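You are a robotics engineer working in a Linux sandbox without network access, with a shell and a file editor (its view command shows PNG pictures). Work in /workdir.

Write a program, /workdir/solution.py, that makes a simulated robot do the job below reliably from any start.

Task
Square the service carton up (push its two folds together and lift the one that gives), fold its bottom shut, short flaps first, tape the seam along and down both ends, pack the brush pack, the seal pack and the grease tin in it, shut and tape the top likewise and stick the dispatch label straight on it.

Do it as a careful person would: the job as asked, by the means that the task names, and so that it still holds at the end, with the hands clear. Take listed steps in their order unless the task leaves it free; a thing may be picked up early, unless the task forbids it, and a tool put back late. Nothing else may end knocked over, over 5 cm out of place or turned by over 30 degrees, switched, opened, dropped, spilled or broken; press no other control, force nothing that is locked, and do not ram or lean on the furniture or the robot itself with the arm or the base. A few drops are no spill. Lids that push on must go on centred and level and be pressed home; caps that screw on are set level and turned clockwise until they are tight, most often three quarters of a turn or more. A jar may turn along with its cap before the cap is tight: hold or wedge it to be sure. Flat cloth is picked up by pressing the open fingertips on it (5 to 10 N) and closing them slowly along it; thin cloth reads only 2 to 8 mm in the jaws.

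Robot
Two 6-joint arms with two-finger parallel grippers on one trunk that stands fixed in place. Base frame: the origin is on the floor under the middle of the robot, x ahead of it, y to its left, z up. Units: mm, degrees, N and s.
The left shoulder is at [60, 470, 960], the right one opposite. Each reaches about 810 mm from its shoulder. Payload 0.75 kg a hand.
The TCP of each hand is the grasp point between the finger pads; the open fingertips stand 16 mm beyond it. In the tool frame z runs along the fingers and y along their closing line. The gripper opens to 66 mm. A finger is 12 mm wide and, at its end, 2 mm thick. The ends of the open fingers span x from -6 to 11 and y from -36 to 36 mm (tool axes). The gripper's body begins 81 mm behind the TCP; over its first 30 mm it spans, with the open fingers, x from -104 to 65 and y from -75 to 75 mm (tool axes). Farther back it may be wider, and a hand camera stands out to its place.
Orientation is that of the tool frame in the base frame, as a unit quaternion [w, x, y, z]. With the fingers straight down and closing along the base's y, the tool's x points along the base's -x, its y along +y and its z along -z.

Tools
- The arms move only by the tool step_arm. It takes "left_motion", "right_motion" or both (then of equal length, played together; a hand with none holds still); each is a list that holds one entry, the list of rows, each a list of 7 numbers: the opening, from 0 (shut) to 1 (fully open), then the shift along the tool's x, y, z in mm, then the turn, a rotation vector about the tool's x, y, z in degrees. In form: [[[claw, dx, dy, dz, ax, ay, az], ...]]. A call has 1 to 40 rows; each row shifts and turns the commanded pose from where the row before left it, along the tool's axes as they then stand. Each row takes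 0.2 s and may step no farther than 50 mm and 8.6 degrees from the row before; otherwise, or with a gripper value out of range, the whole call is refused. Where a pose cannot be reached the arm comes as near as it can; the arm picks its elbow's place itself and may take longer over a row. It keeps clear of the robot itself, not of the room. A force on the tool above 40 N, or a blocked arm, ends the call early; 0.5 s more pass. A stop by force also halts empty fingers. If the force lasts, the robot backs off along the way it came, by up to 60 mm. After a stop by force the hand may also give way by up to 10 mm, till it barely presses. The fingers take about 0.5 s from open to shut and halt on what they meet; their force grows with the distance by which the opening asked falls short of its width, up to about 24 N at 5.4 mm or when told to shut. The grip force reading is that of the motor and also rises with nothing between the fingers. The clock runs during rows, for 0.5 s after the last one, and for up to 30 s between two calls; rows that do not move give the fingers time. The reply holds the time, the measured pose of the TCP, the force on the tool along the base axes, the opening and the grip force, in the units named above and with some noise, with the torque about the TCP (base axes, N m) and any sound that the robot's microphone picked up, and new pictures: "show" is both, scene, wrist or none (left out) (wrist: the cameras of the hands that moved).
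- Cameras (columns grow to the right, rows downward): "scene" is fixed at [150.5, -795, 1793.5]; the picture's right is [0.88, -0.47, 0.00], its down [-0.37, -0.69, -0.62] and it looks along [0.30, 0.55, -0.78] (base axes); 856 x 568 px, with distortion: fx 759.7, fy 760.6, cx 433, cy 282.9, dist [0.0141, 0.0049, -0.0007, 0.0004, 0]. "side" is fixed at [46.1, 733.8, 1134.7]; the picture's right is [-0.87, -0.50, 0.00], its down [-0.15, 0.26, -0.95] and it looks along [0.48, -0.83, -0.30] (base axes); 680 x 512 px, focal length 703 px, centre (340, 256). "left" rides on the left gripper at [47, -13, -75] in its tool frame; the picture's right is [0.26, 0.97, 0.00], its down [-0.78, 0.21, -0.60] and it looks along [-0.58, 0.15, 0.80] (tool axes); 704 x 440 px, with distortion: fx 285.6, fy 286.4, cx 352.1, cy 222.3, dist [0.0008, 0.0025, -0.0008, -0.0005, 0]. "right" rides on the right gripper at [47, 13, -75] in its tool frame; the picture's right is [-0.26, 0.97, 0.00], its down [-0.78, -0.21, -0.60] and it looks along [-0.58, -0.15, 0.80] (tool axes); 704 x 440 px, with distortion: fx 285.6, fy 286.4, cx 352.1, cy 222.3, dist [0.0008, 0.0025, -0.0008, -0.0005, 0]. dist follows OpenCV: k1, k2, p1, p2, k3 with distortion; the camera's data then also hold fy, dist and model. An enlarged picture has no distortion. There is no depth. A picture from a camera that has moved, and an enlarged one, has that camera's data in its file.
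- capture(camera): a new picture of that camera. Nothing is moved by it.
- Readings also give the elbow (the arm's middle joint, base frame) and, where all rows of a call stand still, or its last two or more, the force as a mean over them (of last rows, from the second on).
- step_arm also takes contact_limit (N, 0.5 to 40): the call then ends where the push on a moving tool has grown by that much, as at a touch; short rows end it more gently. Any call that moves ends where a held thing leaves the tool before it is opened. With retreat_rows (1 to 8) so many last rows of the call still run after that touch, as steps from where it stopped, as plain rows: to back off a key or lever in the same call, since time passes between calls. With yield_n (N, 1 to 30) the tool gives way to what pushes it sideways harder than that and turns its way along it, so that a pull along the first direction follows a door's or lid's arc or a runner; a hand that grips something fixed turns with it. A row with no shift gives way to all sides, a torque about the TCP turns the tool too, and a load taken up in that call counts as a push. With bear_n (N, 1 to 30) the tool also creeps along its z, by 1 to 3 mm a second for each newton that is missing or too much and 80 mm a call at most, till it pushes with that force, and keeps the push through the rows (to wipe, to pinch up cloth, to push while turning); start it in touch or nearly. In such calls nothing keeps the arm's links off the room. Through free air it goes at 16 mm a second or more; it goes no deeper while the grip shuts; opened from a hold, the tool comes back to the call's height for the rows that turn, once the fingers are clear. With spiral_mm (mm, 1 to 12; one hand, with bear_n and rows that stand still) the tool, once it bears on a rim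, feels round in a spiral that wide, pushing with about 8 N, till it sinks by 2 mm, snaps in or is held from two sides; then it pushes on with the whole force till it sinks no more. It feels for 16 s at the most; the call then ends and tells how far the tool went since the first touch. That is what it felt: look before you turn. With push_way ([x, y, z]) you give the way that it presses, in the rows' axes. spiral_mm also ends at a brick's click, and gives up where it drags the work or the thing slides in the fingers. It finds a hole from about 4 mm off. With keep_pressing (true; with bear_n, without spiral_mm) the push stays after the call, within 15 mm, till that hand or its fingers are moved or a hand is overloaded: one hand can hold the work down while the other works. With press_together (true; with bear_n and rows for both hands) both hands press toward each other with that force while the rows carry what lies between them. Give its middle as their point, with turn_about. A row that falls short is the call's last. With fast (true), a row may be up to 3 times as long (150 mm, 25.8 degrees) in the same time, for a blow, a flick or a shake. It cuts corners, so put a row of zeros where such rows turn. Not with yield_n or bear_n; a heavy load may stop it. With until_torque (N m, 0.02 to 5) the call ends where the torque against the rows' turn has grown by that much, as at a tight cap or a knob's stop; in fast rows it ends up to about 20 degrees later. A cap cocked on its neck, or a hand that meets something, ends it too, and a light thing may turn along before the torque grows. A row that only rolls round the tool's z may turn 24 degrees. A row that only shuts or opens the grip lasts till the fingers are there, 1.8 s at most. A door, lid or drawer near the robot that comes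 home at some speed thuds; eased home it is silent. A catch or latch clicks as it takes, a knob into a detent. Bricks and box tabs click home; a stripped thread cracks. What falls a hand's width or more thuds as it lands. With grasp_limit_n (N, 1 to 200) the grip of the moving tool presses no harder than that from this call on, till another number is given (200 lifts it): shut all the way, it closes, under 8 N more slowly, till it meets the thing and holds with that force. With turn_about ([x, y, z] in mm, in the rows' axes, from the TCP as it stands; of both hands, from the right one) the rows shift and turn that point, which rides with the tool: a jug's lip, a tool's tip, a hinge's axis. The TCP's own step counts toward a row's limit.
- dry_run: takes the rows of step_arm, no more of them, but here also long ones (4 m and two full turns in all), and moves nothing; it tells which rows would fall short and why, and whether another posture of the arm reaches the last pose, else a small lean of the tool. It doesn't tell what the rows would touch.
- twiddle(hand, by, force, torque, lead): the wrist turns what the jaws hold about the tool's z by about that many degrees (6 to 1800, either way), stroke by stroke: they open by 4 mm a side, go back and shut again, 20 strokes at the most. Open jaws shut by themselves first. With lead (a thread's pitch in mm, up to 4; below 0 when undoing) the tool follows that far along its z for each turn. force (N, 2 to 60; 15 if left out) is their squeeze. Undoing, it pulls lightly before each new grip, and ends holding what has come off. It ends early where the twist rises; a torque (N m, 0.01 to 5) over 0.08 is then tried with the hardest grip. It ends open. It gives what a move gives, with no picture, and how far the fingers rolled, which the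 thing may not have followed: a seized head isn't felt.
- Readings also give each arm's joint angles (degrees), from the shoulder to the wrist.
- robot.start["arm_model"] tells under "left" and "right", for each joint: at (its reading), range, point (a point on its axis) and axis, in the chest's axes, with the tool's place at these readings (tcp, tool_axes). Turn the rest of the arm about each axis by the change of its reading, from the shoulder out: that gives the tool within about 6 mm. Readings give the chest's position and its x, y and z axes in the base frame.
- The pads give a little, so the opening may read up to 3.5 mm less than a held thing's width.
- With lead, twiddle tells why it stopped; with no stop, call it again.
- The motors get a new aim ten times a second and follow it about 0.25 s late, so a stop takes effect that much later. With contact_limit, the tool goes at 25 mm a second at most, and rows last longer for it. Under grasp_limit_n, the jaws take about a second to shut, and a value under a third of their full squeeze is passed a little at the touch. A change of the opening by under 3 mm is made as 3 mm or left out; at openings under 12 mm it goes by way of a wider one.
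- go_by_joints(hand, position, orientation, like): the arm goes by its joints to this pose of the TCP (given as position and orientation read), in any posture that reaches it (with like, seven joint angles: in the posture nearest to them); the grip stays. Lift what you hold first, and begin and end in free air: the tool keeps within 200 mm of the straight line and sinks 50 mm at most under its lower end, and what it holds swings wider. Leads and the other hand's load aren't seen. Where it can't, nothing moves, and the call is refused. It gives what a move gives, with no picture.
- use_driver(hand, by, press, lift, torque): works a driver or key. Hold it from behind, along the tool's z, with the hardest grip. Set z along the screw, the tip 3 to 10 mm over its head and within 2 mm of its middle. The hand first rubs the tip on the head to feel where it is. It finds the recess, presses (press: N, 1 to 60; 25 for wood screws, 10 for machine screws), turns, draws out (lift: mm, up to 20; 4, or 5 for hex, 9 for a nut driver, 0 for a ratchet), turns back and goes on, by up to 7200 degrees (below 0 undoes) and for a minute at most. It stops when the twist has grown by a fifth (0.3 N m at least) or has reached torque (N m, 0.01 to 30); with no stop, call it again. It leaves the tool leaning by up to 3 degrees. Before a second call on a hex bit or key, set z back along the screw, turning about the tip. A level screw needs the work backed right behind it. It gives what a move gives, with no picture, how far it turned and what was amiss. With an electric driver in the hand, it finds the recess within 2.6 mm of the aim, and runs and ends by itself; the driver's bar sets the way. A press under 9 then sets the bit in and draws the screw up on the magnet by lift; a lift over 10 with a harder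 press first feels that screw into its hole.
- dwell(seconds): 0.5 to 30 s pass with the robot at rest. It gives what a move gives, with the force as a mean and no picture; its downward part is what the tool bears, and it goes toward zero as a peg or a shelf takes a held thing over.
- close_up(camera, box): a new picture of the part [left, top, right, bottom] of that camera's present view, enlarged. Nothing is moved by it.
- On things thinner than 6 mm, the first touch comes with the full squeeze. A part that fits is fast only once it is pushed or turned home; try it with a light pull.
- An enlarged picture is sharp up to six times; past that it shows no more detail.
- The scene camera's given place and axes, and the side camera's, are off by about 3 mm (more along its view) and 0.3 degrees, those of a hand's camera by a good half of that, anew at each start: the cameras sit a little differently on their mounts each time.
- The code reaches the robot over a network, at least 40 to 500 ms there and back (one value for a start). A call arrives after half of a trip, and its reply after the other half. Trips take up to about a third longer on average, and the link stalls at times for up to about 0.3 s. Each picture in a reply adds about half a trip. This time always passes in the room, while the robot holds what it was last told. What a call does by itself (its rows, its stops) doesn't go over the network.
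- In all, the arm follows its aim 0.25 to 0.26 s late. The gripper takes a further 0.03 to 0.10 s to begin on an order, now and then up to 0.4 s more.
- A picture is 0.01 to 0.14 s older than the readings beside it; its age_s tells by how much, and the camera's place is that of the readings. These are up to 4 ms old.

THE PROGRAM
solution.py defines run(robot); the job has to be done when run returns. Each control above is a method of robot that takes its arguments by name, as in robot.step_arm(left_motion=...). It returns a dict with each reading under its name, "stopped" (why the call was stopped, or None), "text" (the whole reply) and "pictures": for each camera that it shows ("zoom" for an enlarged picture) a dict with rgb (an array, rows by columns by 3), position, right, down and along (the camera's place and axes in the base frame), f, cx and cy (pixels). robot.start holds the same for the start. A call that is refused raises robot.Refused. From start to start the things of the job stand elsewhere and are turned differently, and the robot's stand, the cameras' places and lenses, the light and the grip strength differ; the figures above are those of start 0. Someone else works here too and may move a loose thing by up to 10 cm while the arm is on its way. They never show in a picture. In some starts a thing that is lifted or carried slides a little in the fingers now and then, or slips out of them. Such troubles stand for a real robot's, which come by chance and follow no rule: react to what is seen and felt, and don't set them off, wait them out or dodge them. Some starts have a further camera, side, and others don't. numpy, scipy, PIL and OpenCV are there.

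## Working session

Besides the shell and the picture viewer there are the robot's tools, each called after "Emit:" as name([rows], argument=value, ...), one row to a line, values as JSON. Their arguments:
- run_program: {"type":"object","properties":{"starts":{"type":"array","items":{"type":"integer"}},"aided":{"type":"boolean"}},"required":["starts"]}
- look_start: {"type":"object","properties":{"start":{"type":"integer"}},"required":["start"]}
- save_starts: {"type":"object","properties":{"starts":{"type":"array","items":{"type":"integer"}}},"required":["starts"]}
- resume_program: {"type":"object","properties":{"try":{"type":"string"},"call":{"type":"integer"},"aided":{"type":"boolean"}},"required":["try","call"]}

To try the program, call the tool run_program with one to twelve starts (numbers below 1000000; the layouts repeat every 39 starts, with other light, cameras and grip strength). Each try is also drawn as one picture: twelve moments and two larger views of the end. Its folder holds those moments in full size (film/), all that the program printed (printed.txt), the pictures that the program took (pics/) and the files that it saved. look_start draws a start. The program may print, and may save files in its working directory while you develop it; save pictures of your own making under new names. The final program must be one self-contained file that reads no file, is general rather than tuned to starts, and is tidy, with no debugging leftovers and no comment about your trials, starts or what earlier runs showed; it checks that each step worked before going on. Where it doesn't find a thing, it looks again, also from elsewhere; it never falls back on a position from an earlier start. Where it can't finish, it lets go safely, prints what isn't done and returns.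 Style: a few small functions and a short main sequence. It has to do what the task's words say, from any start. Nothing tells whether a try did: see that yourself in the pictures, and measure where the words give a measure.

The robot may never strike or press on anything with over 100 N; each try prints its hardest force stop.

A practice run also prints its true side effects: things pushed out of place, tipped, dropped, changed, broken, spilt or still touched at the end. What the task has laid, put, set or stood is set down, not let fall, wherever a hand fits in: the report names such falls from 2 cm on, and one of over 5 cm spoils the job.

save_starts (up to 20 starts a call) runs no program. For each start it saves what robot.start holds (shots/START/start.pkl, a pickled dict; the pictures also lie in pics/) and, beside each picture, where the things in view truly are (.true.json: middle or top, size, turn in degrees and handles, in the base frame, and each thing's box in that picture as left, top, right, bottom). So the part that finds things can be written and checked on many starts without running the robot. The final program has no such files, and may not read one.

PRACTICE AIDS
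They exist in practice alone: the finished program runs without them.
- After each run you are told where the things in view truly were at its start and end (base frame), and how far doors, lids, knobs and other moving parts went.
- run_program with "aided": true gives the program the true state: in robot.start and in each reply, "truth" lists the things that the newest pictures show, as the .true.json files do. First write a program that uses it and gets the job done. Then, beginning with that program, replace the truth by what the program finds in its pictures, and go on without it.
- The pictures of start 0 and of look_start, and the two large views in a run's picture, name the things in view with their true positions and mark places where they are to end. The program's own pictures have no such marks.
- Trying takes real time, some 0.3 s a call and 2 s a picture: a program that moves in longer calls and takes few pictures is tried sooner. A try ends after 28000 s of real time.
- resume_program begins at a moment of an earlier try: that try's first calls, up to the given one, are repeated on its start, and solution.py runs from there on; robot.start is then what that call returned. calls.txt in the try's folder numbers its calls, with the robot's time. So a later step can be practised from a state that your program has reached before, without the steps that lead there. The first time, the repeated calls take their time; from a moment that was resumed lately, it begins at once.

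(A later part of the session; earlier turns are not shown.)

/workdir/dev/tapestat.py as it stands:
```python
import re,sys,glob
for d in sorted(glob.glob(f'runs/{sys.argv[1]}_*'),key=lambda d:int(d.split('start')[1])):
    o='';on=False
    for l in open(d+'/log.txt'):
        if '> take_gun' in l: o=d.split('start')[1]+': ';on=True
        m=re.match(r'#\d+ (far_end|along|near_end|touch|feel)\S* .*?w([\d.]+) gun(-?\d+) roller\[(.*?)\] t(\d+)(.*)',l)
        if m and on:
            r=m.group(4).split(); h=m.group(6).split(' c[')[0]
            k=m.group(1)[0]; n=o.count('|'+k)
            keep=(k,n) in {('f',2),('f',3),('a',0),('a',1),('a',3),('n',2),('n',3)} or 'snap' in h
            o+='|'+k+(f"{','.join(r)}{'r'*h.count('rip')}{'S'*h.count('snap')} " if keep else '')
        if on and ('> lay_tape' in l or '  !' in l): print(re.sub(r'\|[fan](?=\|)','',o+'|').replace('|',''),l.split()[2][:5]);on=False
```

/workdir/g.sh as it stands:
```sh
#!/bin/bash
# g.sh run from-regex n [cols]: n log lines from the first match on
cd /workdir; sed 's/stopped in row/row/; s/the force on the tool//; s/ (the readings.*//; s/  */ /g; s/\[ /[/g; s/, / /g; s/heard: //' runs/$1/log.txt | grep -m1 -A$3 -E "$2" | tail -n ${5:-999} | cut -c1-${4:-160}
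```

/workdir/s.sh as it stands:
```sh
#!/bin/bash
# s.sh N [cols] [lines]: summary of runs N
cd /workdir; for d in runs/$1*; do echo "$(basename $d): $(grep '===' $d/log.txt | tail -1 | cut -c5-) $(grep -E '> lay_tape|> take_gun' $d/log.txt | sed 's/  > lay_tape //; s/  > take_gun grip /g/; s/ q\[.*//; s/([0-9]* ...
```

Emit:
run_program(starts=[5,8,48,49,51,53,62,67,70,73], aided=true)

```text
start 5: the program ran to its end; ended at 2552 s after 765 calls; force stops 0; side effects: none; picture: runs/097_start5/film.png
truly, at the start (base frame, mm): service carton middle [455.0, -137.0, 742.0], turned -63.0 degrees; brush pack middle [425.0, 149.0, 755.0], turned -113.0 degrees; service carton inside top [415.0, -157.0, 818.0], turned -63.0 degrees; seal pack middle [520.0, 226.0, 753.0], turned 100.0 degrees; grease tin middle [500.0, 329.0, 757.0], turned 67.0 degrees; dispatch label middle [521.0, 95.0, 815.0], turned -81.0 degrees; service carton left bottom flap middle [363.0, -144.0, 748.0], turned to 0.0 degrees (shut 90.0, open 0.0); service carton front bottom flap middle [375.0, -177.0, 742.0], turned to 0.0 degrees (shut 90.0, open 0.0); service carton left wall middle [439.0, -106.0, 748.0], turned to 2.0 degrees (shut 90.0, open 0.0); service carton left top flap middle [515.0, -68.0, 748.0], turned to 0.0 degrees (shut 90.0, open 0.0); service carton front top flap middle [534.0, -97.0, 742.0], turned to 0.0 degrees (shut 90.0, open 0.0); label feeder middle [546.0, 99.0, 777.0], turned -81.0 degrees; service carton back bottom flap middle [443.0, -311.0, 751.0], turned to 0.0 degrees (shut 90.0, open 0.0); service carton back wall middle [522.0, -271.0, 751.0], turned to 178.0 degrees (shut 90.0, open 0.0); service carton right bottom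 flap middle [462.0, -341.0, 744.0], turned to -0.0 degrees (shut 90.0, open 0.0); service carton right wall middle [538.0, -303.0, 744.0], turned to 2.0 degrees (shut 90.0, open 0.0)
truly, at the end (base frame, mm): service carton middle [426.0, -84.0, 792.0], turned -7.0 degrees; dispatch label middle [410.0, -125.0, 845.0], turned -98.0 degrees; service carton front top flap middle [421.0, -122.0, 843.0], turned to 90.3 degrees (shut 90.0, open 0.0); service carton left top flap middle [344.0, -150.0, 839.0], turned to 90.0 degrees (shut 90.0, open 0.0); service carton back top flap middle [413.0, -199.0, 843.0], turned to 90.1 degrees (shut 90.0, open 0.0); service carton right top flap middle [490.0, -170.0, 839.0], turned to 90.0 degrees (shut 90.0, open 0.0); service carton left wall middle [306.0, -146.0, 792.0], turned to 89.1 degrees (shut 90.0, open 0.0); service carton back wall middle [409.0, -237.0, 792.0], turned to 90.9 degrees (shut 90.0, open 0.0); service carton right wall middle [528.0, -175.0, 792.0], turned to 89.1 degrees (shut 90.0, open 0.0); label feeder middle [546.0, 99.0, 777.0], turned -81.0 degrees
truly, parts that move: service carton left bottom flap turns from 90 (shut) to 0 (open) degrees: 0 at the start, 0 to 125 on the way, 89.7 at the end; service carton front bottom flap turns from 90 (shut) to 0 (open) degrees: 0 at the start, -1.5 to 90.3 on the way, 90 at the end; service carton left wall turns from 90 (shut) to 0 (open) degrees: 2 at the start, 2 to 127.2 on the way, 89.1 at the end; service carton left top flap turns from 90 (shut) to 0 (open) degrees: 0 at the start, 0 to 138.1 on the way, 90 at the end; service carton front top flap turns from 90 (shut) to 0 (open) degrees: 0 at the start, -49.1 to 90.4 on the way, 90.3 at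 the end; service carton back bottom flap turns from 90 (shut) to 0 (open) degrees: 0 at the start, -17.6 to 90.3 on the way, 90 at the end; service carton back wall turns from 90 (shut) to 0 (open) degrees: 178 at the start, 52.8 to 178 on the way, 90.9 at the end; service carton right bottom flap turns from 90 (shut) to 0 (open) degrees: -0 at the start, -0 to 129.7 on the way, 89.7 at the end

start 8: the program ran to its end; ended at 2612 s after 751 calls; force stops 0; side effects: none; picture: runs/097_start8/film.png
truly, at the start (base frame, mm): brush pack middle [385.0, -53.0, 755.0], turned -69.0 degrees; service carton inside top [509.0, -228.0, 818.0], turned -105.0 degrees; seal pack middle [403.0, 71.0, 753.0], turned -115.0 degrees; grease tin middle [517.0, 129.0, 757.0], turned 125.0 degrees; dispatch label middle [555.0, -30.0, 815.0], turned -84.0 degrees; service carton back bottom flap middle [427.0, -362.0, 751.0], turned to 0.0 degrees (shut 90.0, open 0.0); service carton back wall middle [513.0, -385.0, 751.0], turned to 178.0 degrees (shut 90.0, open 0.0); service carton right bottom flap middle [422.0, -397.0, 744.0], turned to -0.0 degrees (shut 90.0, open 0.0); service carton right wall middle [504.0, -419.0, 744.0], turned to 2.0 degrees (shut 90.0, open 0.0); service carton back top flap middle [599.0, -408.0, 751.0], turned to 0.0 degrees (shut 90.0, open 0.0); label feeder middle [581.0, -28.0, 777.0], turned -84.0 degrees; service carton right top flap middle [586.0, -441.0, 744.0], turned to -0.0 degrees (shut 90.0, open 0.0); service carton front bottom flap middle [466.0, -217.0, 742.0], turned to 0.0 degrees (shut 90.0, open 0.0); service carton left bottom flap middle [479.0, -184.0, 748.0], turned to 0.0 degrees (shut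 90.0, open 0.0); service carton left wall middle [561.0, -206.0, 748.0], turned to 2.0 degrees (shut 90.0, open 0.0); service carton front top flap middle [638.0, -263.0, 742.0], turned to 0.0 degrees (shut 90.0, open 0.0)
truly, at the end (base frame, mm): service carton middle [433.0, -97.0, 792.0], turned -7.0 degrees; dispatch label middle [417.0, -141.0, 845.0], turned -97.0 degrees; service carton front top flap middle [428.0, -135.0, 843.0], turned to 90.3 degrees (shut 90.0, open 0.0); service carton left top flap middle [351.0, -163.0, 839.0], turned to 90.0 degrees (shut 90.0, open 0.0); service carton back top flap middle [421.0, -212.0, 843.0], turned to 90.1 degrees (shut 90.0, open 0.0); service carton right top flap middle [497.0, -184.0, 839.0], turned to 90.0 degrees (shut 90.0, open 0.0); service carton left wall middle [313.0, -159.0, 792.0], turned to 88.9 degrees (shut 90.0, open 0.0); service carton back wall middle [416.0, -250.0, 792.0], turned to 91.1 degrees (shut 90.0, open 0.0); service carton right wall middle [535.0, -188.0, 792.0], turned to 88.9 degrees (shut 90.0, open 0.0); service carton back bottom flap middle [421.0, -212.0, 742.0], turned to 90.0 degrees (shut 90.0, open 0.0); label feeder middle [580.0, -28.0, 777.0], turned -84.0 degrees
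truly, parts that move: service carton back bottom flap turns from 90 (shut) to 0 (open) degrees: 0 at the start, -16 to 90.3 on the way, 90 at the end; service carton back wall turns from 90 (shut) to 0 (open) degrees: 178 at the start, 51 to 178 on the way, 91.1 at the end; service carton right bottom flap turns from 90 (shut) to 0 (open) degrees: -0 at the start, -0 to 133.4 on the way, 89.7 at the end; service carton right wall turns from 90 (shut) to 0 (open) degrees: 2 at the start, 2 to 129 on the way, 88.9 at the end; service carton back top flap turns from 90 (shut) to 0 (open) degrees: 0 at the start, -53.9 to 90.4 on the way, 90.1 at the end; service carton right top flap turns from 90 (shut) to 0 (open) degrees: -0 at the start, -0 to 122.8 on the way, 90 at the end; service carton front bottom flap turns from 90 (shut) to 0 (open) degrees: 0 at the start, -1.5 to 90.3 on the way, 90 at the end; service carton left bottom flap turns from 90 (shut) to 0 (open) degrees: 0 at the start, 0 to 126.7 on the way, 89.7 at the end

start 48: the program ran to its end; ended at 2764 s after 888 calls; force stops 0; side effects: none; picture: runs/097_start48/film.png
truly, at the start (base frame, mm): service carton middle [437.0, -236.0, 742.0], turned -63.0 degrees; brush pack middle [292.0, -99.0, 755.0], turned -89.0 degrees; service carton inside top [398.0, -257.0, 818.0], turned -63.0 degrees; seal pack middle [436.0, 50.0, 753.0], turned -124.0 degrees; grease tin middle [416.0, 160.0, 757.0], turned 142.0 degrees; dispatch label middle [545.0, -25.0, 815.0], turned -91.0 degrees; service carton left bottom flap middle [346.0, -244.0, 748.0], turned to 0.0 degrees (shut 90.0, open 0.0); service carton front bottom flap middle [358.0, -277.0, 742.0], turned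 to 0.0 degrees (shut 90.0, open 0.0); service carton left wall middle [421.0, -205.0, 748.0], turned to 2.0 degrees (shut 90.0, open 0.0); service carton back bottom flap middle [428.0, -410.0, 751.0], turned to 0.0 degrees (shut 90.0, open 0.0); service carton back wall middle [506.0, -369.0, 751.0], turned to 178.0 degrees (shut 90.0, open 0.0); service carton left top flap middle [496.0, -166.0, 748.0], turned to 0.0 degrees (shut 90.0, open 0.0); service carton front top flap middle [516.0, -195.0, 742.0], turned to 0.0 degrees (shut 90.0, open 0.0); service carton right bottom flap middle [447.0, -440.0, 744.0], turned to -0.0 degrees (shut 90.0, open 0.0); service carton right wall middle [523.0, -401.0, 744.0], turned to 2.0 degrees (shut 90.0, open 0.0); service carton back top flap middle [585.0, -328.0, 751.0], turned to 0.0 degrees (shut 90.0, open 0.0)
truly, at the end (base frame, mm): service carton middle [412.0, -81.0, 792.0], turned -9.0 degrees; dispatch label middle [398.0, -127.0, 846.0], turned -99.0 degrees; service carton front top flap middle [406.0, -118.0, 843.0], turned to 90.3 degrees (shut 90.0, open 0.0); service carton left top flap middle [328.0, -144.0, 839.0], turned to 90.0 degrees (shut 90.0, open 0.0); service carton back top flap middle [395.0, -195.0, 843.0], turned to 90.1 degrees (shut 90.0, open 0.0); service carton right top flap middle [473.0, -169.0, 839.0], turned to 90.0 degrees (shut 90.0, open 0.0); service carton left wall middle [290.0, -138.0, 792.0], turned to 89.4 degrees (shut 90.0, open 0.0); service carton back wall middle [388.0, -232.0, 792.0], turned to 90.6 degrees (shut 90.0, open 0.0); service carton right wall middle [511.0, -175.0, 792.0], turned to 89.4 degrees (shut 90.0, open 0.0); service carton back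 bottom flap middle [395.0, -195.0, 742.0], turned to 90.0 degrees (shut 90.0, open 0.0); label feeder middle [571.0, -25.0, 777.0], turned -91.0 degrees
truly, parts that move: service carton left bottom flap turns from 90 (shut) to 0 (open) degrees: 0 at the start, 0 to 130.5 on the way, 89.7 at the end; service carton front bottom flap turns from 90 (shut) to 0 (open) degrees: 0 at the start, -1.5 to 90.3 on the way, 90 at the end; service carton left wall turns from 90 (shut) to 0 (open) degrees: 2 at the start, 2 to 129.3 on the way, 89.4 at the end; service carton back bottom flap turns from 90 (shut) to 0 (open) degrees: 0 at the start, -16.7 to 90.3 on the way, 90 at the end; service carton back wall turns from 90 (shut) to 0 (open) degrees: 178 at the start, 50.7 to 178 on the way, 90.6 at the end; service carton left top flap turns from 90 (shut) to 0 (open) degrees: 0 at the start, 0 to 140.3 on the way, 90 at the end; service carton front top flap turns from 90 (shut) to 0 (open) degrees: 0 at the start, -55.3 to 90.4 on the way, 90.3 at the end; service carton right bottom flap turns from 90 (shut) to 0 (open) degrees: -0 at the start, -0 to 130.6 on the way, 89.7 at the end

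start 49: the program ran to its end; ended at 3161 s after 879 calls; force stops 0; side effects: none; picture: runs/097_start49/film.png
truly, at the start (base frame, mm): service carton middle [484.0, -246.0, 742.0], turned -96.0 degrees; brush pack middle [341.0, -29.0, 755.0], turned 4.0 degrees; service carton inside top [439.0, -241.0, 818.0], turned -96.0 degrees; seal pack middle [326.0, 68.0, 753.0], turned -7.0 degrees; grease tin middle [335.0, 145.0, 757.0], turned 80.0 degrees; dispatch label middle [472.0, 33.0, 815.0], turned -60.0 degrees; service carton back wall middle [467.0, -395.0, 751.0], turned to 178.0 degrees (shut 90.0, open 0.0); service carton back bottom flap middle [378.0, -385.0, 751.0], turned to 0.0 degrees (shut 90.0, open 0.0); service carton back top flap middle [555.0, -405.0, 751.0], turned to 0.0 degrees (shut 90.0, open 0.0); service carton left wall middle [488.0, -211.0, 748.0], turned to 2.0 degrees (shut 90.0, open 0.0); service carton front bottom flap middle [395.0, -236.0, 742.0], turned to 0.0 degrees (shut 90.0, open 0.0); service carton front top flap middle [572.0, -256.0, 742.0], turned to 0.0 degrees (shut 90.0, open 0.0); service carton left bottom flap middle [403.0, -202.0, 748.0], turned to 0.0 degrees (shut 90.0, open 0.0); service carton left top flap middle [572.0, -221.0, 748.0], turned to 0.0 degrees (shut 90.0, open 0.0); label feeder middle [495.0, 46.0, 777.0], turned -60.0 degrees; carton leaflet middle [765.0, -222.0, 873.0], turned -100.0 degrees
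truly, at the end (base frame, mm): service carton middle [404.0, -134.0, 792.0], turned -9.0 degrees; dispatch label middle [384.0, -180.0, 845.0], turned -101.0 degrees; service carton front top flap middle [398.0, -171.0, 843.0], turned to 90.3 degrees (shut 90.0, open 0.0); service carton left top flap middle [321.0, -198.0, 839.0], turned to 90.0 degrees (shut 90.0, open 0.0); service carton back top flap middle [389.0, -248.0, 843.0], turned to 90.1 degrees (shut 90.0, open 0.0); service carton right top flap middle [467.0, -222.0, 839.0], turned to 90.0 degrees (shut 90.0, open 0.0); service carton left wall middle [283.0, -193.0, 792.0], turned to 88.8 degrees (shut 90.0, open 0.0); service carton back wall middle [384.0, -286.0, 792.0], turned to 91.2 degrees (shut 90.0, open 0.0); service carton front bottom flap middle [398.0, -171.0, 742.0], turned to 90.0 degrees (shut 90.0, open 0.0); service carton right wall middle [504.0, -227.0, 792.0], turned to 88.8 degrees (shut 90.0, open 0.0); label feeder middle [495.0, 46.0, 777.0], turned -60.0 degrees
truly, parts that move: service carton back wall turns from 90 (shut) to 0 (open) degrees: 178 at the start, 50.7 to 178 on the way, 91.2 at the end; service carton back bottom flap turns from 90 (shut) to 0 (open) degrees: 0 at the start, -12.8 to 90.4 on the way, 90 at the end; service carton back top flap turns from 90 (shut) to 0 (open) degrees: 0 at the start, -50.2 to 90.3 on the way, 90.1 at the end; service carton left wall turns from 90 (shut) to 0 (open) degrees: 2 at the start, 2 to 129.3 on the way, 88.8 at the end; service carton front bottom flap turns from 90 (shut) to 0 (open) degrees: 0 at the start, -1.5 to 90.3 on the way, 90 at the end; service carton front top flap turns from 90 (shut) to 0 (open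) degrees: 0 at the start, -44.3 to 90.4 on the way, 90.3 at the end; service carton left bottom flap turns from 90 (shut) to 0 (open) degrees: 0 at the start, 0 to 131 on the way, 89.7 at the end; service carton left top flap turns from 90 (shut) to 0 (open) degrees: 0 at the start, -0.1 to 138.3 on the way, 90 at the end

start 51: the program ran to its end; ended at 2493 s after 824 calls; force stops 1, the hardest at 40 N; side effects: none; picture: runs/097_start51/film.png
truly, at the start (base frame, mm): service carton middle [483.0, -174.0, 742.0], turned -120.0 degrees; brush pack middle [336.0, 43.0, 755.0], turned 26.0 degrees; service carton inside top [445.0, -152.0, 818.0], turned -120.0 degrees; seal pack middle [483.0, 193.0, 753.0], turned 78.0 degrees; grease tin middle [386.0, 166.0, 757.0], turned -111.0 degrees; dispatch label middle [506.0, 33.0, 815.0], turned -60.0 degrees; service carton back wall middle [408.0, -304.0, 751.0], turned to 178.0 degrees (shut 90.0, open 0.0); service carton back bottom flap middle [331.0, -260.0, 751.0], turned to 0.0 degrees (shut 90.0, open 0.0); service carton front bottom flap middle [406.0, -130.0, 742.0], turned to 0.0 degrees (shut 90.0, open 0.0); service carton right wall middle [391.0, -335.0, 744.0], turned to 2.0 degrees (shut 90.0, open 0.0); service carton right bottom flap middle [317.0, -292.0, 744.0], turned to -0.0 degrees (shut 90.0, open 0.0); service carton left wall middle [501.0, -144.0, 748.0], turned to 2.0 degrees (shut 90.0, open 0.0); service carton left bottom flap middle [427.0, -102.0, 748.0], turned to 0.0 degrees (shut 90.0, open 0.0); service carton back top flap middle [485.0, -349.0, 751.0], turned to 0.0 degrees (shut 90.0, open 0.0); label feeder middle [529.0, 46.0, 777.0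], turned -60.0 degrees; service carton front top flap middle [560.0, -219.0, 742.0], turned to 0.0 degrees (shut 90.0, open 0.0)
truly, at the end (base frame, mm): service carton middle [409.0, -94.0, 792.0], turned -7.0 degrees; dispatch label middle [394.0, -144.0, 846.0], turned -98.0 degrees; service carton front top flap middle [404.0, -132.0, 843.0], turned to 90.3 degrees (shut 90.0, open 0.0); service carton left top flap middle [326.0, -161.0, 839.0], turned to 90.0 degrees (shut 90.0, open 0.0); service carton back top flap middle [395.0, -209.0, 843.0], turned to 90.1 degrees (shut 90.0, open 0.0); service carton right top flap middle [473.0, -180.0, 839.0], turned to 90.0 degrees (shut 90.0, open 0.0); service carton left wall middle [289.0, -156.0, 792.0], turned to 89.5 degrees (shut 90.0, open 0.0); service carton back wall middle [390.0, -247.0, 792.0], turned to 90.5 degrees (shut 90.0, open 0.0); service carton right wall middle [510.0, -185.0, 792.0], turned to 89.5 degrees (shut 90.0, open 0.0); label feeder middle [529.0, 46.0, 777.0], turned -60.0 degrees
truly, parts that move: service carton back wall turns from 90 (shut) to 0 (open) degrees: 178 at the start, 46.2 to 178 on the way, 90.5 at the end; service carton back bottom flap turns from 90 (shut) to 0 (open) degrees: 0 at the start, -17.5 to 90.4 on the way, 90 at the end; service carton front bottom flap turns from 90 (shut) to 0 (open) degrees: 0 at the start, 0 to 90.3 on the way, 90 at the end; service carton right wall turns from 90 (shut) to 0 (open) degrees: 2 at the start, 2 to 133.8 on the way, 89.5 at the end; service carton right bottom flap turns from 90 (shut) to 0 (open) degrees: -0 at the start, -0 to 132.9 on the way, 89.7 at the end; service carton left wall turns from 90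 (shut) to 0 (open) degrees: 2 at the start, 2 to 133.8 on the way, 89.5 at the end; service carton left bottom flap turns from 90 (shut) to 0 (open) degrees: 0 at the start, 0 to 126.8 on the way, 89.7 at the end; service carton back top flap turns from 90 (shut) to 0 (open) degrees: 0 at the start, -49.5 to 90.4 on the way, 90.1 at the end

start 53: the program ran to its end; ended at 2551 s after 851 calls; force stops 0; side effects: sk carton back bottom is still touched; sk carton front bottom is still touched; picture: runs/097_start53/film.png
truly, at the start (base frame, mm): service carton middle [490.0, -225.0, 742.0], turned -90.0 degrees; brush pack middle [550.0, 151.0, 755.0], turned 87.0 degrees; service carton inside top [445.0, -225.0, 818.0], turned -90.0 degrees; seal pack middle [434.0, 122.0, 753.0], turned -134.0 degrees; grease tin middle [400.0, -35.0, 757.0], turned -47.0 degrees; dispatch label middle [540.0, 0.0, 815.0], turned -90.0 degrees; service carton front bottom flap middle [401.0, -225.0, 742.0], turned to 0.0 degrees (shut 90.0, open 0.0); service carton back bottom flap middle [401.0, -375.0, 751.0], turned to 0.0 degrees (shut 90.0, open 0.0); service carton left bottom flap middle [405.0, -190.0, 748.0], turned to 0.0 degrees (shut 90.0, open 0.0); service carton back wall middle [490.0, -375.0, 751.0], turned to 178.0 degrees (shut 90.0, open 0.0); service carton left wall middle [490.0, -190.0, 748.0], turned to 2.0 degrees (shut 90.0, open 0.0); service carton right bottom flap middle [405.0, -410.0, 744.0], turned to -0.0 degrees (shut 90.0, open 0.0); service carton right wall middle [490.0, -410.0, 744.0], turned to 2.0 degrees (shut 90.0, open 0.0); service carton front top flap middle [579.0, -225.0, 742.0], turned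 to 0.0 degrees (shut 90.0, open 0.0); service carton back top flap middle [579.0, -375.0, 751.0], turned to 0.0 degrees (shut 90.0, open 0.0); service carton left top flap middle [575.0, -190.0, 748.0], turned to 0.0 degrees (shut 90.0, open 0.0)
truly, at the end (base frame, mm): service carton middle [435.0, -82.0, 866.0], turned 169.0 degrees; brush pack middle [550.0, 151.0, 755.0], turned 87.0 degrees; service carton inside top [421.0, -157.0, 911.0], turned 169.0 degrees; seal pack middle [434.0, 122.0, 753.0], turned -134.0 degrees; grease tin middle [387.0, 268.0, 757.0], turned -47.0 degrees; dispatch label middle [540.0, 0.0, 815.0], turned -90.0 degrees; service carton right bottom flap middle [348.0, -143.0, 913.0], turned to 90.0 degrees (shut 90.0, open 0.0); service carton back bottom flap middle [412.0, -195.0, 917.0], turned to 90.3 degrees (shut 90.0, open 0.0); service carton front bottom flap middle [428.0, -120.0, 917.0], turned to 90.3 degrees (shut 90.0, open 0.0); service carton right wall middle [310.0, -136.0, 866.0], turned to 89.5 degrees (shut 90.0, open 0.0); service carton back wall middle [405.0, -233.0, 866.0], turned to 90.5 degrees (shut 90.0, open 0.0); service carton left bottom flap middle [492.0, -171.0, 913.0], turned to 90.0 degrees (shut 90.0, open 0.0); service carton right top flap middle [310.0, -136.0, 781.0], turned to -0.0 degrees (shut 90.0, open 0.0); service carton left wall middle [530.0, -179.0, 866.0], turned to 89.5 degrees (shut 90.0, open 0.0); service carton front top flap middle [435.0, -85.0, 778.0], turned to 4.0 degrees (shut 90.0, open 0.0); service carton back top flap middle [404.0, -235.0, 778.0], turned to -3.8 degrees (shut 90.0, open 0.0)
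truly, parts that move: service carton front bottom flap turns from 90 (shut) to 0 (open) degrees: 0 at the start, -1.5 to 90.4 on the way, 90.3 at the end; service carton back bottom flap turns from 90 (shut) to 0 (open) degrees: 0 at the start, -18 to 90.4 on the way, 90.3 at the end; service carton left bottom flap turns from 90 (shut) to 0 (open) degrees: 0 at the start, 0 to 126.6 on the way, 90 at the end; service carton back wall turns from 90 (shut) to 0 (open) degrees: 178 at the start, 52.5 to 178 on the way, 90.5 at the end; service carton left wall turns from 90 (shut) to 0 (open) degrees: 2 at the start, 2 to 127.5 on the way, 89.5 at the end; service carton right bottom flap turns from 90 (shut) to 0 (open) degrees: -0 at the start, -0.1 to 134.3 on the way, 90 at the end; service carton right wall turns from 90 (shut) to 0 (open) degrees: 2 at the start, 2 to 127.5 on the way, 89.5 at the end; service carton front top flap turns from 90 (shut) to 0 (open) degrees: 0 at the start, 0 to 6.7 on the way, 4 at the end
EXC Failed('the tape gun is not to be seen')

start 62: the program ran to its end; ended at 1857 s after 537 calls; force stops 2, the hardest at 40 N; side effects: sk carton back bottom is still touched; sk carton front bottom is still touched; picture: runs/097_start62/film.png
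truly, at the start (base frame, mm): service carton middle [436.0, -185.0, 742.0], turned -99.0 degrees; brush pack middle [357.0, 152.0, 755.0], turned 13.0 degrees; service carton inside top [392.0, -178.0, 818.0], turned -99.0 degrees; seal pack middle [336.0, 295.0, 753.0], turned 58.0 degrees; grease tin middle [555.0, 202.0, 757.0], turned 141.0 degrees; dispatch label middle [446.0, 27.0, 815.0], turned -98.0 degrees; service carton left bottom flap middle [358.0, -136.0, 748.0], turned to 0.0 degrees (shut 90.0, open 0.0); service carton front bottom flap middle [349.0, -170.0, 742.0], turned to 0.0 degrees (shut 90.0, open 0.0); service carton left wall middle [442.0, -150.0, 748.0], turned to 2.0 degrees (shut 90.0, open 0.0); service carton back bottom flap middle [325.0, -318.0, 751.0], turned to 0.0 degrees (shut 90.0, open 0.0); label feeder middle [472.0, 23.0, 777.0], turned -98.0 degrees; service carton left top flap middle [526.0, -164.0, 748.0], turned to 0.0 degrees (shut 90.0, open 0.0); service carton back wall middle [412.0, -333.0, 751.0], turned to 178.0 degrees (shut 90.0, open 0.0); service carton right bottom flap middle [323.0, -354.0, 744.0], turned to -0.0 degrees (shut 90.0, open 0.0); service carton front top flap middle [524.0, -199.0, 742.0], turned to 0.0 degrees (shut 90.0, open 0.0); service carton right wall middle [407.0, -368.0, 744.0], turned to 2.0 degrees (shut 90.0, open 0.0)
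truly, at the end (base frame, mm): service carton middle [433.0, -71.0, 866.0], turned 169.0 degrees; brush pack middle [357.0, 152.0, 755.0], turned 13.0 degrees; service carton inside top [418.0, -147.0, 911.0], turned 169.0 degrees; seal pack middle [336.0, 295.0, 753.0], turned 58.0 degrees; grease tin middle [555.0, 202.0, 757.0], turned 141.0 degrees; dispatch label middle [446.0, 27.0, 815.0], turned -98.0 degrees; service carton right bottom flap middle [342.0, -133.0, 913.0], turned to 90.0 degrees (shut 90.0, open 0.0); service carton front bottom flap middle [426.0, -109.0, 917.0], turned to 90.3 degrees (shut 90.0, open 0.0); service carton back bottom flap middle [404.0, -183.0, 917.0], turned to 90.3 degrees (shut 90.0, open 0.0); service carton right wall middle [305.0, -124.0, 866.0], turned to 87.5 degrees (shut 90.0, open 0.0); service carton back wall middle [397.0, -221.0, 866.0], turned to 92.5 degrees (shut 90.0, open 0.0); service carton left bottom flap middle [488.0, -159.0, 913.0], turned to 90.0 degrees (shut 90.0, open 0.0); service carton right top flap middle [305.0, -124.0, 781.0], turned to 0.0 degrees (shut 90.0, open 0.0); service carton left wall middle [525.0, -168.0, 866.0], turned to 87.5 degrees (shut 90.0, open 0.0); service carton front top flap middle [433.0, -73.0, 778.0], turned to 2.0 degrees (shut 90.0, open 0.0); service carton back top flap middle [397.0, -221.0, 778.0], turned to -1.1 degrees (shut 90.0, open 0.0)
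truly, parts that move: service carton left bottom flap turns from 90 (shut) to 0 (open) degrees: 0 at the start, 0 to 117.7 on the way, 90 at the end; service carton front bottom flap turns from 90 (shut) to 0 (open) degrees: 0 at the start, -1.5 to 90.3 on the way, 90.3 at the end; service carton left wall turns from 90 (shut) to 0 (open) degrees: 2 at the start, 2 to 128.5 on the way, 87.5 at the end; service carton back bottom flap turns from 90 (shut) to 0 (open) degrees: 0 at the start, -17.5 to 90.3 on the way, 90.3 at the end; service carton left top flap turns from 90 (shut) to 0 (open) degrees: 0 at the start, -0.1 to 1.5 on the way, 1.5 at the end; service carton back wall turns from 90 (shut) to 0 (open) degrees: 178 at the start, 51.5 to 178 on the way, 92.5 at the end; service carton right bottom flap turns from 90 (shut) to 0 (open) degrees: -0 at the start, -0.1 to 132.8 on the way, 90 at the end; service carton front top flap turns from 90 (shut) to 0 (open) degrees: 0 at the start, 0 to 5.8 on the way, 2 at the end
EXC Failed('the tape gun is not to be seen')

start 67: the program ran to its end; ended at 685 s after 258 calls; force stops 0; side effects: sk carton is still touched; sk carton left is still touched; picture: runs/097_start67/film.png
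truly, at the start (base frame, mm): service carton middle [461.0, -168.0, 742.0], turned -60.0 degrees; brush pack middle [469.0, 47.0, 755.0], turned -105.0 degrees; service carton inside top [422.0, -190.0, 818.0], turned -60.0 degrees; seal pack middle [556.0, 234.0, 753.0], turned -166.0 degrees; grease tin middle [426.0, 234.0, 757.0], turned -128.0 degrees; dispatch label middle [564.0, 64.0, 815.0], turned -87.0 degrees; service carton left bottom flap middle [370.0, -180.0, 748.0], turned to 0.0 degrees (shut 90.0, open 0.0); service carton front bottom flap middle [384.0, -212.0, 742.0], turned to 0.0 degrees (shut 90.0, open 0.0); service carton left wall middle [444.0, -138.0, 748.0], turned to 2.0 degrees (shut 90.0, open 0.0); label feeder middle [590.0, 66.0, 777.0], turned -87.0 degrees; service carton left top flap middle [518.0, -96.0, 748.0], turned to 0.0 degrees (shut 90.0, open 0.0); service carton front top flap middle [538.0, -125.0, 742.0], turned to 0.0 degrees (shut 90.0, open 0.0); service carton back bottom flap middle [458.0, -342.0, 751.0], turned to 0.0 degrees (shut 90.0, open 0.0); service carton back wall middle [535.0, -299.0, 751.0], turned to 178.0 degrees (shut 90.0, open 0.0); service carton right bottom flap middle [478.0, -371.0, 744.0], turned to -0.0 degrees (shut 90.0, open 0.0); service carton right wall middle [552.0, -329.0, 744.0], turned to 2.0 degrees (shut 90.0, open 0.0)
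truly, at the end (base frame, mm): service carton middle [436.0, -158.0, 742.0], turned -57.0 degrees; brush pack middle [386.0, 311.0, 755.0], turned -179.0 degrees; service carton inside top [399.0, -182.0, 819.0], turned -57.0 degrees; seal pack middle [556.0, 234.0, 753.0], turned -166.0 degrees; grease tin middle [426.0, 234.0, 757.0], turned -128.0 degrees; dispatch label middle [564.0, 64.0, 815.0], turned -87.0 degrees; service carton right wall middle [537.0, -313.0, 745.0], turned to 2.3 degrees (shut 90.0, open 0.0); service carton left wall middle [417.0, -128.0, 749.0], turned to 2.3 degrees (shut 90.0, open 0.0); service carton back wall middle [518.0, -283.0, 752.0], turned to 177.7 degrees (shut 90.0, open 0.0); service carton right bottom flap middle [466.0, -359.0, 745.0], turned to -0.1 degrees (shut 90.0, open 0.0); service carton left top flap middle [488.0, -82.0, 749.0], turned to 0.0 degrees (shut 90.0, open 0.0); service carton left bottom flap middle [346.0, -175.0, 749.0], turned to 0.0 degrees (shut 90.0, open 0.0); service carton back top flap middle [593.0, -235.0, 752.0], turned to 0.0 degrees (shut 90.0, open 0.0); service carton back bottom flap middle [444.0, -332.0, 752.0], turned to 0.1 degrees (shut 90.0, open 0.0); service carton front top flap middle [511.0, -109.0, 742.0], turned to 0.1 degrees (shut 90.0, open 0.0); service carton front bottom flap middle [362.0, -206.0, 742.0], turned to 0.1 degrees (shut 90.0, open 0.0)
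truly, parts that move: service carton left bottom flap turns from 90 (shut) to 0 (open) degrees: 0 at the start, 0 to 0 on the way, 0 at the end; service carton front bottom flap turns from 90 (shut) to 0 (open) degrees: 0 at the start, 0 to 0.1 on the way, 0.1 at the end; service carton left wall turns from 90 (shut) to 0 (open) degrees: 2 at the start, 2 to 77 on the way, 2.3 at the end; service carton left top flap turns from 90 (shut) to 0 (open) degrees: 0 at the start, 0 to 0 on the way, 0 at the end; service carton front top flap turns from 90 (shut) to 0 (open) degrees: 0 at the start, 0 to 0.1 on the way, 0.1 at the end; service carton back bottom flap turns from 90 (shut) to 0 (open) degrees: 0 at the start, 0 to 0.1 on the way, 0.1 at the end; service carton back wall turns from 90 (shut) to 0 (open) degrees: 178 at the start, 103 to 178 on the way, 177.7 at the end; service carton right bottom flap turns from 90 (shut) to 0 (open) degrees: -0 at the start, -0.1 to -0 on the way, -0.1 at the end
EXC Failed("the hands have missed the carton's folds")

start 70: the program ran to its end; ended at 2439 s after 773 calls; force stops 0; side effects: none; picture: runs/097_start70/film.png
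truly, at the start (base frame, mm): service carton middle [438.0, -176.0, 742.0], turned -82.0 degrees; brush pack middle [317.0, 49.0, 755.0], turned 1.0 degrees; service carton inside top [394.0, -182.0, 818.0], turned -82.0 degrees; seal pack middle [314.0, 159.0, 753.0], turned -126.0 degrees; grease tin middle [422.0, 261.0, 757.0], turned -79.0 degrees; dispatch label middle [418.0, 96.0, 815.0], turned -82.0 degrees; label feeder middle [444.0, 99.0, 777.0], turned -82.0 degrees; service carton left bottom flap middle [349.0, -153.0, 748.0], turned to 0.0 degrees (shut 90.0, open 0.0); service carton front bottom flap middle [350.0, -189.0, 742.0], turned to 0.0 degrees (shut 90.0, open 0.0); service carton left wall middle [433.0, -141.0, 748.0], turned to 2.0 degrees (shut 90.0, open 0.0); service carton back bottom flap middle [372.0, -337.0, 751.0], turned to 0.0 degrees (shut 90.0, open 0.0); service carton left top flap middle [517.0, -129.0, 748.0], turned to 0.0 degrees (shut 90.0, open 0.0); service carton back wall middle [460.0, -324.0, 751.0], turned to 178.0 degrees (shut 90.0, open 0.0); service carton front top flap middle [526.0, -163.0, 742.0], turned to 0.0 degrees (shut 90.0, open 0.0); service carton right bottom flap middle [381.0, -371.0, 744.0], turned to -0.0 degrees (shut 90.0, open 0.0); service carton right wall middle [465.0, -359.0, 744.0], turned to 2.0 degrees (shut 90.0, open 0.0)
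truly, at the end (base frame, mm): service carton middle [389.0, -97.0, 792.0], turned -8.0 degrees; dispatch label middle [372.0, -139.0, 845.0], turned -99.0 degrees; service carton front top flap middle [383.0, -135.0, 843.0], turned to 90.3 degrees (shut 90.0, open 0.0); service carton left top flap middle [306.0, -162.0, 839.0], turned to 90.0 degrees (shut 90.0, open 0.0); service carton back top flap middle [374.0, -212.0, 843.0], turned to 90.1 degrees (shut 90.0, open 0.0); service carton right top flap middle [452.0, -185.0, 839.0], turned to 90.0 degrees (shut 90.0, open 0.0); service carton left wall middle [268.0, -157.0, 792.0], turned to 89.2 degrees (shut 90.0, open 0.0); service carton back wall middle [368.0, -250.0, 792.0], turned to 90.8 degrees (shut 90.0, open 0.0); service carton right wall middle [489.0, -190.0, 792.0], turned to 89.2 degrees (shut 90.0, open 0.0); label feeder middle [442.0, 102.0, 777.0], turned -85.0 degrees
truly, parts that move: service carton left bottom flap turns from 90 (shut) to 0 (open) degrees: 0 at the start, 0 to 129.3 on the way, 89.7 at the end; service carton front bottom flap turns from 90 (shut) to 0 (open) degrees: 0 at the start, 0 to 90.4 on the way, 90 at the end; service carton left wall turns from 90 (shut) to 0 (open) degrees: 2 at the start, 2 to 135 on the way, 89.2 at the end; service carton back bottom flap turns from 90 (shut) to 0 (open) degrees: 0 at the start, -17.7 to 90.4 on the way, 90 at the end; service carton left top flap turns from 90 (shut) to 0 (open) degrees: 0 at the start, 0 to 139.1 on the way, 90 at the end; service carton back wall turns from 90 (shut) to 0 (open) degrees: 178 at the start, 45 to 178 on the way, 90.8 at the end; service carton front top flap turns from 90 (shut)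 to 0 (open) degrees: 0 at the start, -47.6 to 90.3 on the way, 90.3 at the end; service carton right bottom flap turns from 90 (shut) to 0 (open) degrees: -0 at the start, -0 to 133.5 on the way, 89.7 at the end

start 73: the program ran to its end; ended at 3400 s after 1076 calls; force stops 1, the hardest at 40 N; side effects: none; picture: runs/097_start73/film.png
truly, at the start (base frame, mm): service carton middle [513.0, -198.0, 742.0], turned -124.0 degrees; brush pack middle [405.0, 55.0, 755.0], turned 36.0 degrees; service carton inside top [476.0, -173.0, 818.0], turned -124.0 degrees; seal pack middle [370.0, 175.0, 753.0], turned -69.0 degrees; grease tin middle [494.0, 222.0, 757.0], turned -80.0 degrees; dispatch label middle [518.0, 99.0, 815.0], turned -101.0 degrees; label feeder middle [544.0, 95.0, 777.0], turned -101.0 degrees; service carton back bottom flap middle [356.0, -272.0, 751.0], turned to 0.0 degrees (shut 90.0, open 0.0); service carton front bottom flap middle [440.0, -148.0, 742.0], turned to 0.0 degrees (shut 90.0, open 0.0); service carton left bottom flap middle [462.0, -121.0, 748.0], turned to 0.0 degrees (shut 90.0, open 0.0); service carton right bottom flap middle [339.0, -303.0, 744.0], turned to -0.0 degrees (shut 90.0, open 0.0); service carton back wall middle [429.0, -322.0, 751.0], turned to 178.0 degrees (shut 90.0, open 0.0); service carton left wall middle [533.0, -169.0, 748.0], turned to 2.0 degrees (shut 90.0, open 0.0); service carton left top flap middle [603.0, -216.0, 748.0], turned to 0.0 degrees (shut 90.0, open 0.0); service carton back top flap middle [503.0, -372.0, 751.0], turned to 0.0 degrees (shut 90.0, open 0.0); service carton front top flap middle [587.0, -247.0, 742.0], turned to 0.0 degrees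 (shut 90.0, open 0.0)
truly, at the end (base frame, mm): service carton middle [425.0, -74.0, 792.0], turned -6.0 degrees; dispatch label middle [409.0, -126.0, 845.0], turned -98.0 degrees; service carton front top flap middle [421.0, -112.0, 843.0], turned to 90.3 degrees (shut 90.0, open 0.0); service carton left top flap middle [345.0, -143.0, 839.0], turned to 90.0 degrees (shut 90.0, open 0.0); service carton back top flap middle [416.0, -189.0, 843.0], turned to 90.1 degrees (shut 90.0, open 0.0); service carton right top flap middle [492.0, -159.0, 839.0], turned to 90.0 degrees (shut 90.0, open 0.0); service carton left wall middle [307.0, -140.0, 792.0], turned to 89.0 degrees (shut 90.0, open 0.0); service carton back wall middle [412.0, -227.0, 792.0], turned to 91.0 degrees (shut 90.0, open 0.0); service carton front bottom flap middle [421.0, -112.0, 742.0], turned to 90.0 degrees (shut 90.0, open 0.0); service carton right wall middle [530.0, -162.0, 792.0], turned to 89.0 degrees (shut 90.0, open 0.0); label feeder middle [544.0, 95.0, 777.0], turned -101.0 degrees
truly, parts that move: service carton back bottom flap turns from 90 (shut) to 0 (open) degrees: 0 at the start, -17.5 to 90.3 on the way, 90 at the end; service carton front bottom flap turns from 90 (shut) to 0 (open) degrees: 0 at the start, -1.5 to 90.3 on the way, 90 at the end; service carton left bottom flap turns from 90 (shut) to 0 (open) degrees: 0 at the start, 0 to 123.4 on the way, 89.7 at the end; service carton right bottom flap turns from 90 (shut) to 0 (open) degrees: -0 at the start, -0 to 133.9 on the way, 89.7 at the end; service carton back wall turns from 90 (shut) to 0 (open) degrees: 178 at the start, 51.2 to 178 on the way, 91 at the end; service carton left wall turns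 from 90 (shut) to 0 (open) degrees: 2 at the start, 2 to 128.8 on the way, 89 at the end; service carton left top flap turns from 90 (shut) to 0 (open) degrees: 0 at the start, 0 to 133.5 on the way, 90 at the end; service carton back top flap turns from 90 (shut) to 0 (open) degrees: 0 at the start, -47.7 to 90.3 on the way, 90.1 at the end
```

```bash
cd /workdir; ./s.sh 097 130 7
```

```text
097_start48: label done call=884 t=2762 g32.6 T |r|rrr|rr|rr|r|r|r|r  g32.3 T |r|rr|rr|rr|r|r|rsnap  
 ! the carton has not opened up
 ! the seal pack is not in the hand
097_start49: label done call=875 t=3158 g32.5 T |r|rrr|rr|r|r|r|snap  g32.9 T |r|rrr|rr|rr|r|r|snap  
 ! 9 right hand): the held thing left the tool
097_start5: label done call=761 t=2549 g32.7 T |r|rrr|rr|rr|r|r|rsnap  g32.6 T |r|r|rrr|rr|rr|r|r|rsnap  
097_start51: label done call=820 t=2493 g33.0 g32.8 T |r|rrr|rr|rr|r|r|snap  g32.7 T |r|rrr|rr|rr|r|r|rsnap  
 ! 3 right hand): 40 N
097_start53: longs done call=315 t=1106 g32.8 F |r|rrr|rr|rr  g32.5 F |r|rr|rr|r  g32.9 F |r|rrr|rr|r|snap  g32.4 F |r|r|rr|rr|r|snap  g31.9 F |r|r|rr|rr|r|snap  
 ! the hands have missed the cartons folds
 ! the tape does not take all along the seam
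 ! 27 right hand): the held thing left the tool
 ! the tape gun is not to be seen
EXC Failedthe tape gun is not to be seen) [stages, 1980 f, 1989 attempt, 1818 tape_seam, 1564 g, 1935 take_gun, 1439 g, 1935 locat
097_start62: longs done call=352 t=1323 g25.9 
 ! the left arm cannot reach [292. -83. 758.]
 ! 2 right hand): 40 N
 ! 10 right hand): 40 N while letting go
 ! the tape gun is not to be seen
EXC Failedthe tape gun is not to be seen) [stages, 1980 f, 1989 attempt, 1818 tape_seam, 1564 g, 1935 take_gun, 1439 g, 1935 locat
097_start67: survey done call=59 t=134 
 ! the hands have missed the cartons folds
 ! the left arm cannot reach [369. -51. 754.]
EXC Failed"the hands have missed the cartons folds") [stages, 1980 f, 1989 attempt, 1818 square_up, 1270 g, 1935 push_folds, 1229)
097_start70: label done call=769 t=2438 g32.7 T |r|rrr|r|rr|rr|r|r|snap  g32.9 T |r|rrr|rr|rr|r|r|snap  
097_start73: label done call=1072 t=3399 g32.5 T |r|r|rrr|rr|rr|r|r|snap  g32.8 g32.8 T |r|rrr|rr|rr|r|r|snap  
 ! the flat carton does not get to where it can be squared
 ! 3 right hand): 40 N
097_start8: label done call=747 t=2609 g21.2 T |r|rrr|rr|rr|r|r|snap  g20.7 T |r|rr|rr|rr|r|r|rsnap  
```

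```bash
cd /workdir && python3 dev/tapestat.py 097_start53 2>&1 | cut -c1-220 | head -12; ./g.sh 097_start53 "> take_gun" 44 200 | grep -E "near_end|cut|along|sight" | sed 's/ c\[.*//' | cut -c1-170 | head -30
```

```text
 > Pass.sight roller[-105 -25 40] true[-94 -17 42] t91 g-1 dbox[-5.2 -2. 1.4] turn[-0.1 0.2 -0.6] slid[4.1 6. -2.4] shares [100. 85. 87.5 84.5] 
 > Pass.sight roller[-108 4 27] true[-94 13 34] t92 g-4 dbox[-5.2 -2.5 1.4] turn[0. -0.9 -2.3] slid[10.5 7.6 -0.3] shares [99.1 83.2 81.6 86.2] 
#355 along:1521 R[558 -173 1122] e[1 0 0] F[15 4 1] w21.8 gun-5 roller[-89 9 25] t92 
#356 along:1522 R[491 -150 1109] e[-1 -3 -7] F[10 3 8] w21.8 gun-6 roller[-15 3 15] t90 rip rip rip 
#357 along:1523 L[432 -71 948] e[2 1 0] F[1 -2 3] w65.9
#358 along:1524 L[429 -73 938] e[-1 0 -3] F[3 -3 5] w65.9
#359 along:1525 L[429 -72 937] e[-1 0 0] F[8 -10 20] w65.9 
#360 along:1526 R[427 -131 1109] e[-4 -3 -8] F[8 3 8] w21.8 gun-6 roller[53 0 14] t89 rip rip
#361 along:1526 R[363 -111 1101] e[-6 -2 -15] F[6 6 2] w21.8 gun-7 roller[121 -7 8] t88 rip rip
#362 along:1527 R[345 -108 1151] e[-5 0 2] F[0 1 -10] w21.8 gun-2 roller[124 0 53] t90
#363 near_end:1533 R[259 -147 1139] e[-2 0 2] F[4 5 -1] w21.8 gun20 roller[126 1 42] t112
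#365 near_end:1533 R[169 -54 1057] e[-1 -3 -3] F[2 -6 -5] w21.8 gun64 roller[124 -1 30] t91 
#366 near_end:1534 R[126 -37 987] e[3 -1 0] F[1 2 0] w21.8 gun73 roller[155 1 -16] t91 
#367 near_end:1536 R[130 -37 977] e[1 1 0] F[-1 2 -1] w21.8 gun73 roller[153 1 -26] t90 
#368 near_end:1537 R[153 -44 976] e[0 1 -1] F[-3 7 -8] w21.8 gun73 roller[128 2 -28] t90 
#369 near_end:1537 R[154 -44 954] e[-1 2 2] F[-3 3 0] w21.8 gun73 roller[127 3 -50] t91 
#370 near_end:1539 R[130 -35 952] e[1 2 1] F[3 -6 -2] w21.8 gun73 roller[152 1 -52] t90 
#371 near_end:1536 R[124 -50 976] e[-1 0 -2] F[-2 8 -9] w21.8 gun73 roller[153 -13 -28] t90 
#372 near_end:1537 R[148 -58 976] e[-1 -1 -1] F[-3 7 -9] w21.8 gun73 roller[128 -12 -27] t90 
#373 near_end:1537 R[150 -58 952] e[-1 0 1] F[-2 2 -1] w21.8 gun72 roller[128 -12 -53] t91 
#374 near_end:1539 R[125 -50 952] e[0 0 1] F[4 -6 -2] w21.8 gun73 roller[152 -15 -52] t91 
#375 near_end:1536 R[133 -25 972] e[0 0 -5] F[-1 -2 -11] w21.8 gun73 roller[153 14 -31] t90 
#376 near_end:1537 R[155 -32 973] e[-1 1 -4] F[-2 8 -9] w21.8 gun73 roller[130 14 -30] t90 
#377 near_end:1537 R[158 -33 951] e[-1 0 0] F[-2 2 -1] w21.8 gun73 roller[126 14 -52] t90 
#378 near_end:1539 R[132 -26 950] e[-1 -1 -1] F[2 -7 -2] w21.8 gun73 roller[153 13 -53] t90 
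#379 cut:1544 R[223 -52 1031] e[-3 2 -3] F[-1 2 -8] w21.8 gun39 roller[132 14 -48] t90 
#380 cut:1545 R[160 -34 1096] e[-6 1 -6] F[1 1 -10] w21.8 gun46 roller[177 13 30] t90 
#381 cut:1546 R[232 -141 1129] e[3 1 5] F[-3 3 -7] w21.8 gun30 roller[122 -4 38] t112
#383 cut:1546 R[352 -106 1146] e[4 1 -3] F[-6 -4 -9] w21.8 gun-3 roller[122 -3 49] t89 
#384 cut:1547 R[360 -98 1194] e[0 -1 -1] F[-6 -5 -10] w21.8 gun-4 roller[119 13 98] t90 
```

```bash
cd /workdir && cat src/h_site.py | sed -n 1,74p
```

```text
# ---------------------------------------------------------------- poses at the upright carton

ROLLER, GRIP = V(141.5, -50.5, 0), V(-36, -17.5, -8)       # in the tape gun's own axes
HOLD = rot(Y * -37) @ DOWN                                  # the hand's axes in those of the gun


def gun_axes(box, lean):
    return rot(box.l * -lean) @ np.stack([-Z, -box.u, -box.l], 1)


def gun_pose(box, s, z, lean, hold=HOLD, grip=GRIP):
    """Hand pose that has the gun's roller over the seam at s, z, with the handle leant toward the robot."""
    G = gun_axes(box, lean)
    return box.at(s, 0, z) + G @ (grip - ROLLER), G @ hold


def gun_turn(arm, box, count, hold=HOLD, grip=GRIP):
    """Joint angles that turn the gun about its roller, over the near edge, into the other posture of the wrist."""
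    ends = [arm.solve(*gun_pose(box, 108, 44, lean, hold, grip), lean > 0) for lean in (0, near_lean(box) - 10)]
    return [arm.bring(q, box.at(108, 0, 44), hold.T @ (ROLLER - grip)) for q in np.linspace(*ends, count)]


def holding(box, turn=-35, force=0, tilt=43, u=19, l=29, z=0):
    """The open left hand on the shut long flaps, its far finger at u, l; as it stands, one finger is on each flap."""
    R = tool(aim(box.heading - 180 + turn, tilt), x=-Z)
    return *tip(box.at(u, l, z + 7), R, 34), -force * Z


def aside(box, force=0, z=0):
    """The left hand on the left long flap alone, out of the tape gun's way."""
    return holding(box, -80, force, 45, -20, 62, z)


def squeezing(pose, roll, grip, lift=0, away=0, force=0):
    """Both open hands on the carton's long sides; it stands upright at roll 0, and on its top flaps at 180.

    Only the ends of the finger pads hold on card, so the hands stay nearly square to the sides."""
    M, (c, s) = rot(Z * pose[2]) @ rot(Y * roll), cs(roll)
    middle = V(*pose[:2], TABLE + 111 * abs(s) + max(54 * c, -126 * c) + lift) + M @ grip
    up = M[:, 2] * np.sign(grip[2])
    return [(*tip(middle + (79 + away) * out, tool(-out - .14 * up, x=-up)), -force * out) for out in (-M[:, 1], M[:, 1])]


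def squeezing_room(rig, bench, pose, roll, grip, *kinds):
    """Least room, in degrees and millimetres, that the arms have in this hold."""
    rooms = []
    for arm, (p, R, _) in zip(rig.arms.values(), squeezing(pose, roll, grip, away=8)):
        wrist = p - 200 * R[:, 2] - SHOULDER[arm.side]
        rooms += [slack(arm.solve(p, R, True)), (norm(wrist[:2]) - 160) / 3, bench.gap(hand_points(p, R, 66), *kinds)]
    return min(rooms)


def site_score(rig, bench, box):
    """How much room the arms have, in degrees and millimetres, to shut, tape and turn the carton at this place."""
    near, far = gun_pose(box, 112, -36, near_lean(box)), gun_pose(box, -136, 26, 0)
    joints = [rig.left.solve(*holding(box)[:2]), rig.left.solve(*aside(box)[:2]), rig.right.solve(*near, True),
              rig.right.solve(*gun_pose(box, 100, 13, -3), False)]
    gun = box.at(-140, 0, -40) + (GUN.faces.reshape(-1, 3) - 29 * Z - ROLLER) @ gun_axes(box, 0).T
    return min(*map(ease, joints), *map(slack, gun_turn(rig.right, box, 5)), rig.right.spare(*far) + 3, rig.left.spare(*holding(box)[:2]),
               bench.gap(np.r_[patch(box.pose, 220, 150), gun]) - 8, bench.gap(hand_points(*near)) + 10,
               max(squeezing_room(rig, bench, box.pose, box.roll, box.grip + off * X) for off in (-50, 0, 50)),
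               box.pose[0] - bench.edge - 80)


def near_lean(box):
    return 76 if box.height == ON_FLAPS else 69


def choose_site(rig, bench, height, leftmost=-130):
    """The best place and heading for the upright carton."""
    poses = itertools.product(range(330, 421, 10), range(leftmost, -221, -15), (155, 162, 169))
    return max((Box(pose, height) for pose in poses), key=lambda box: site_score(rig, bench, box)).pose
```

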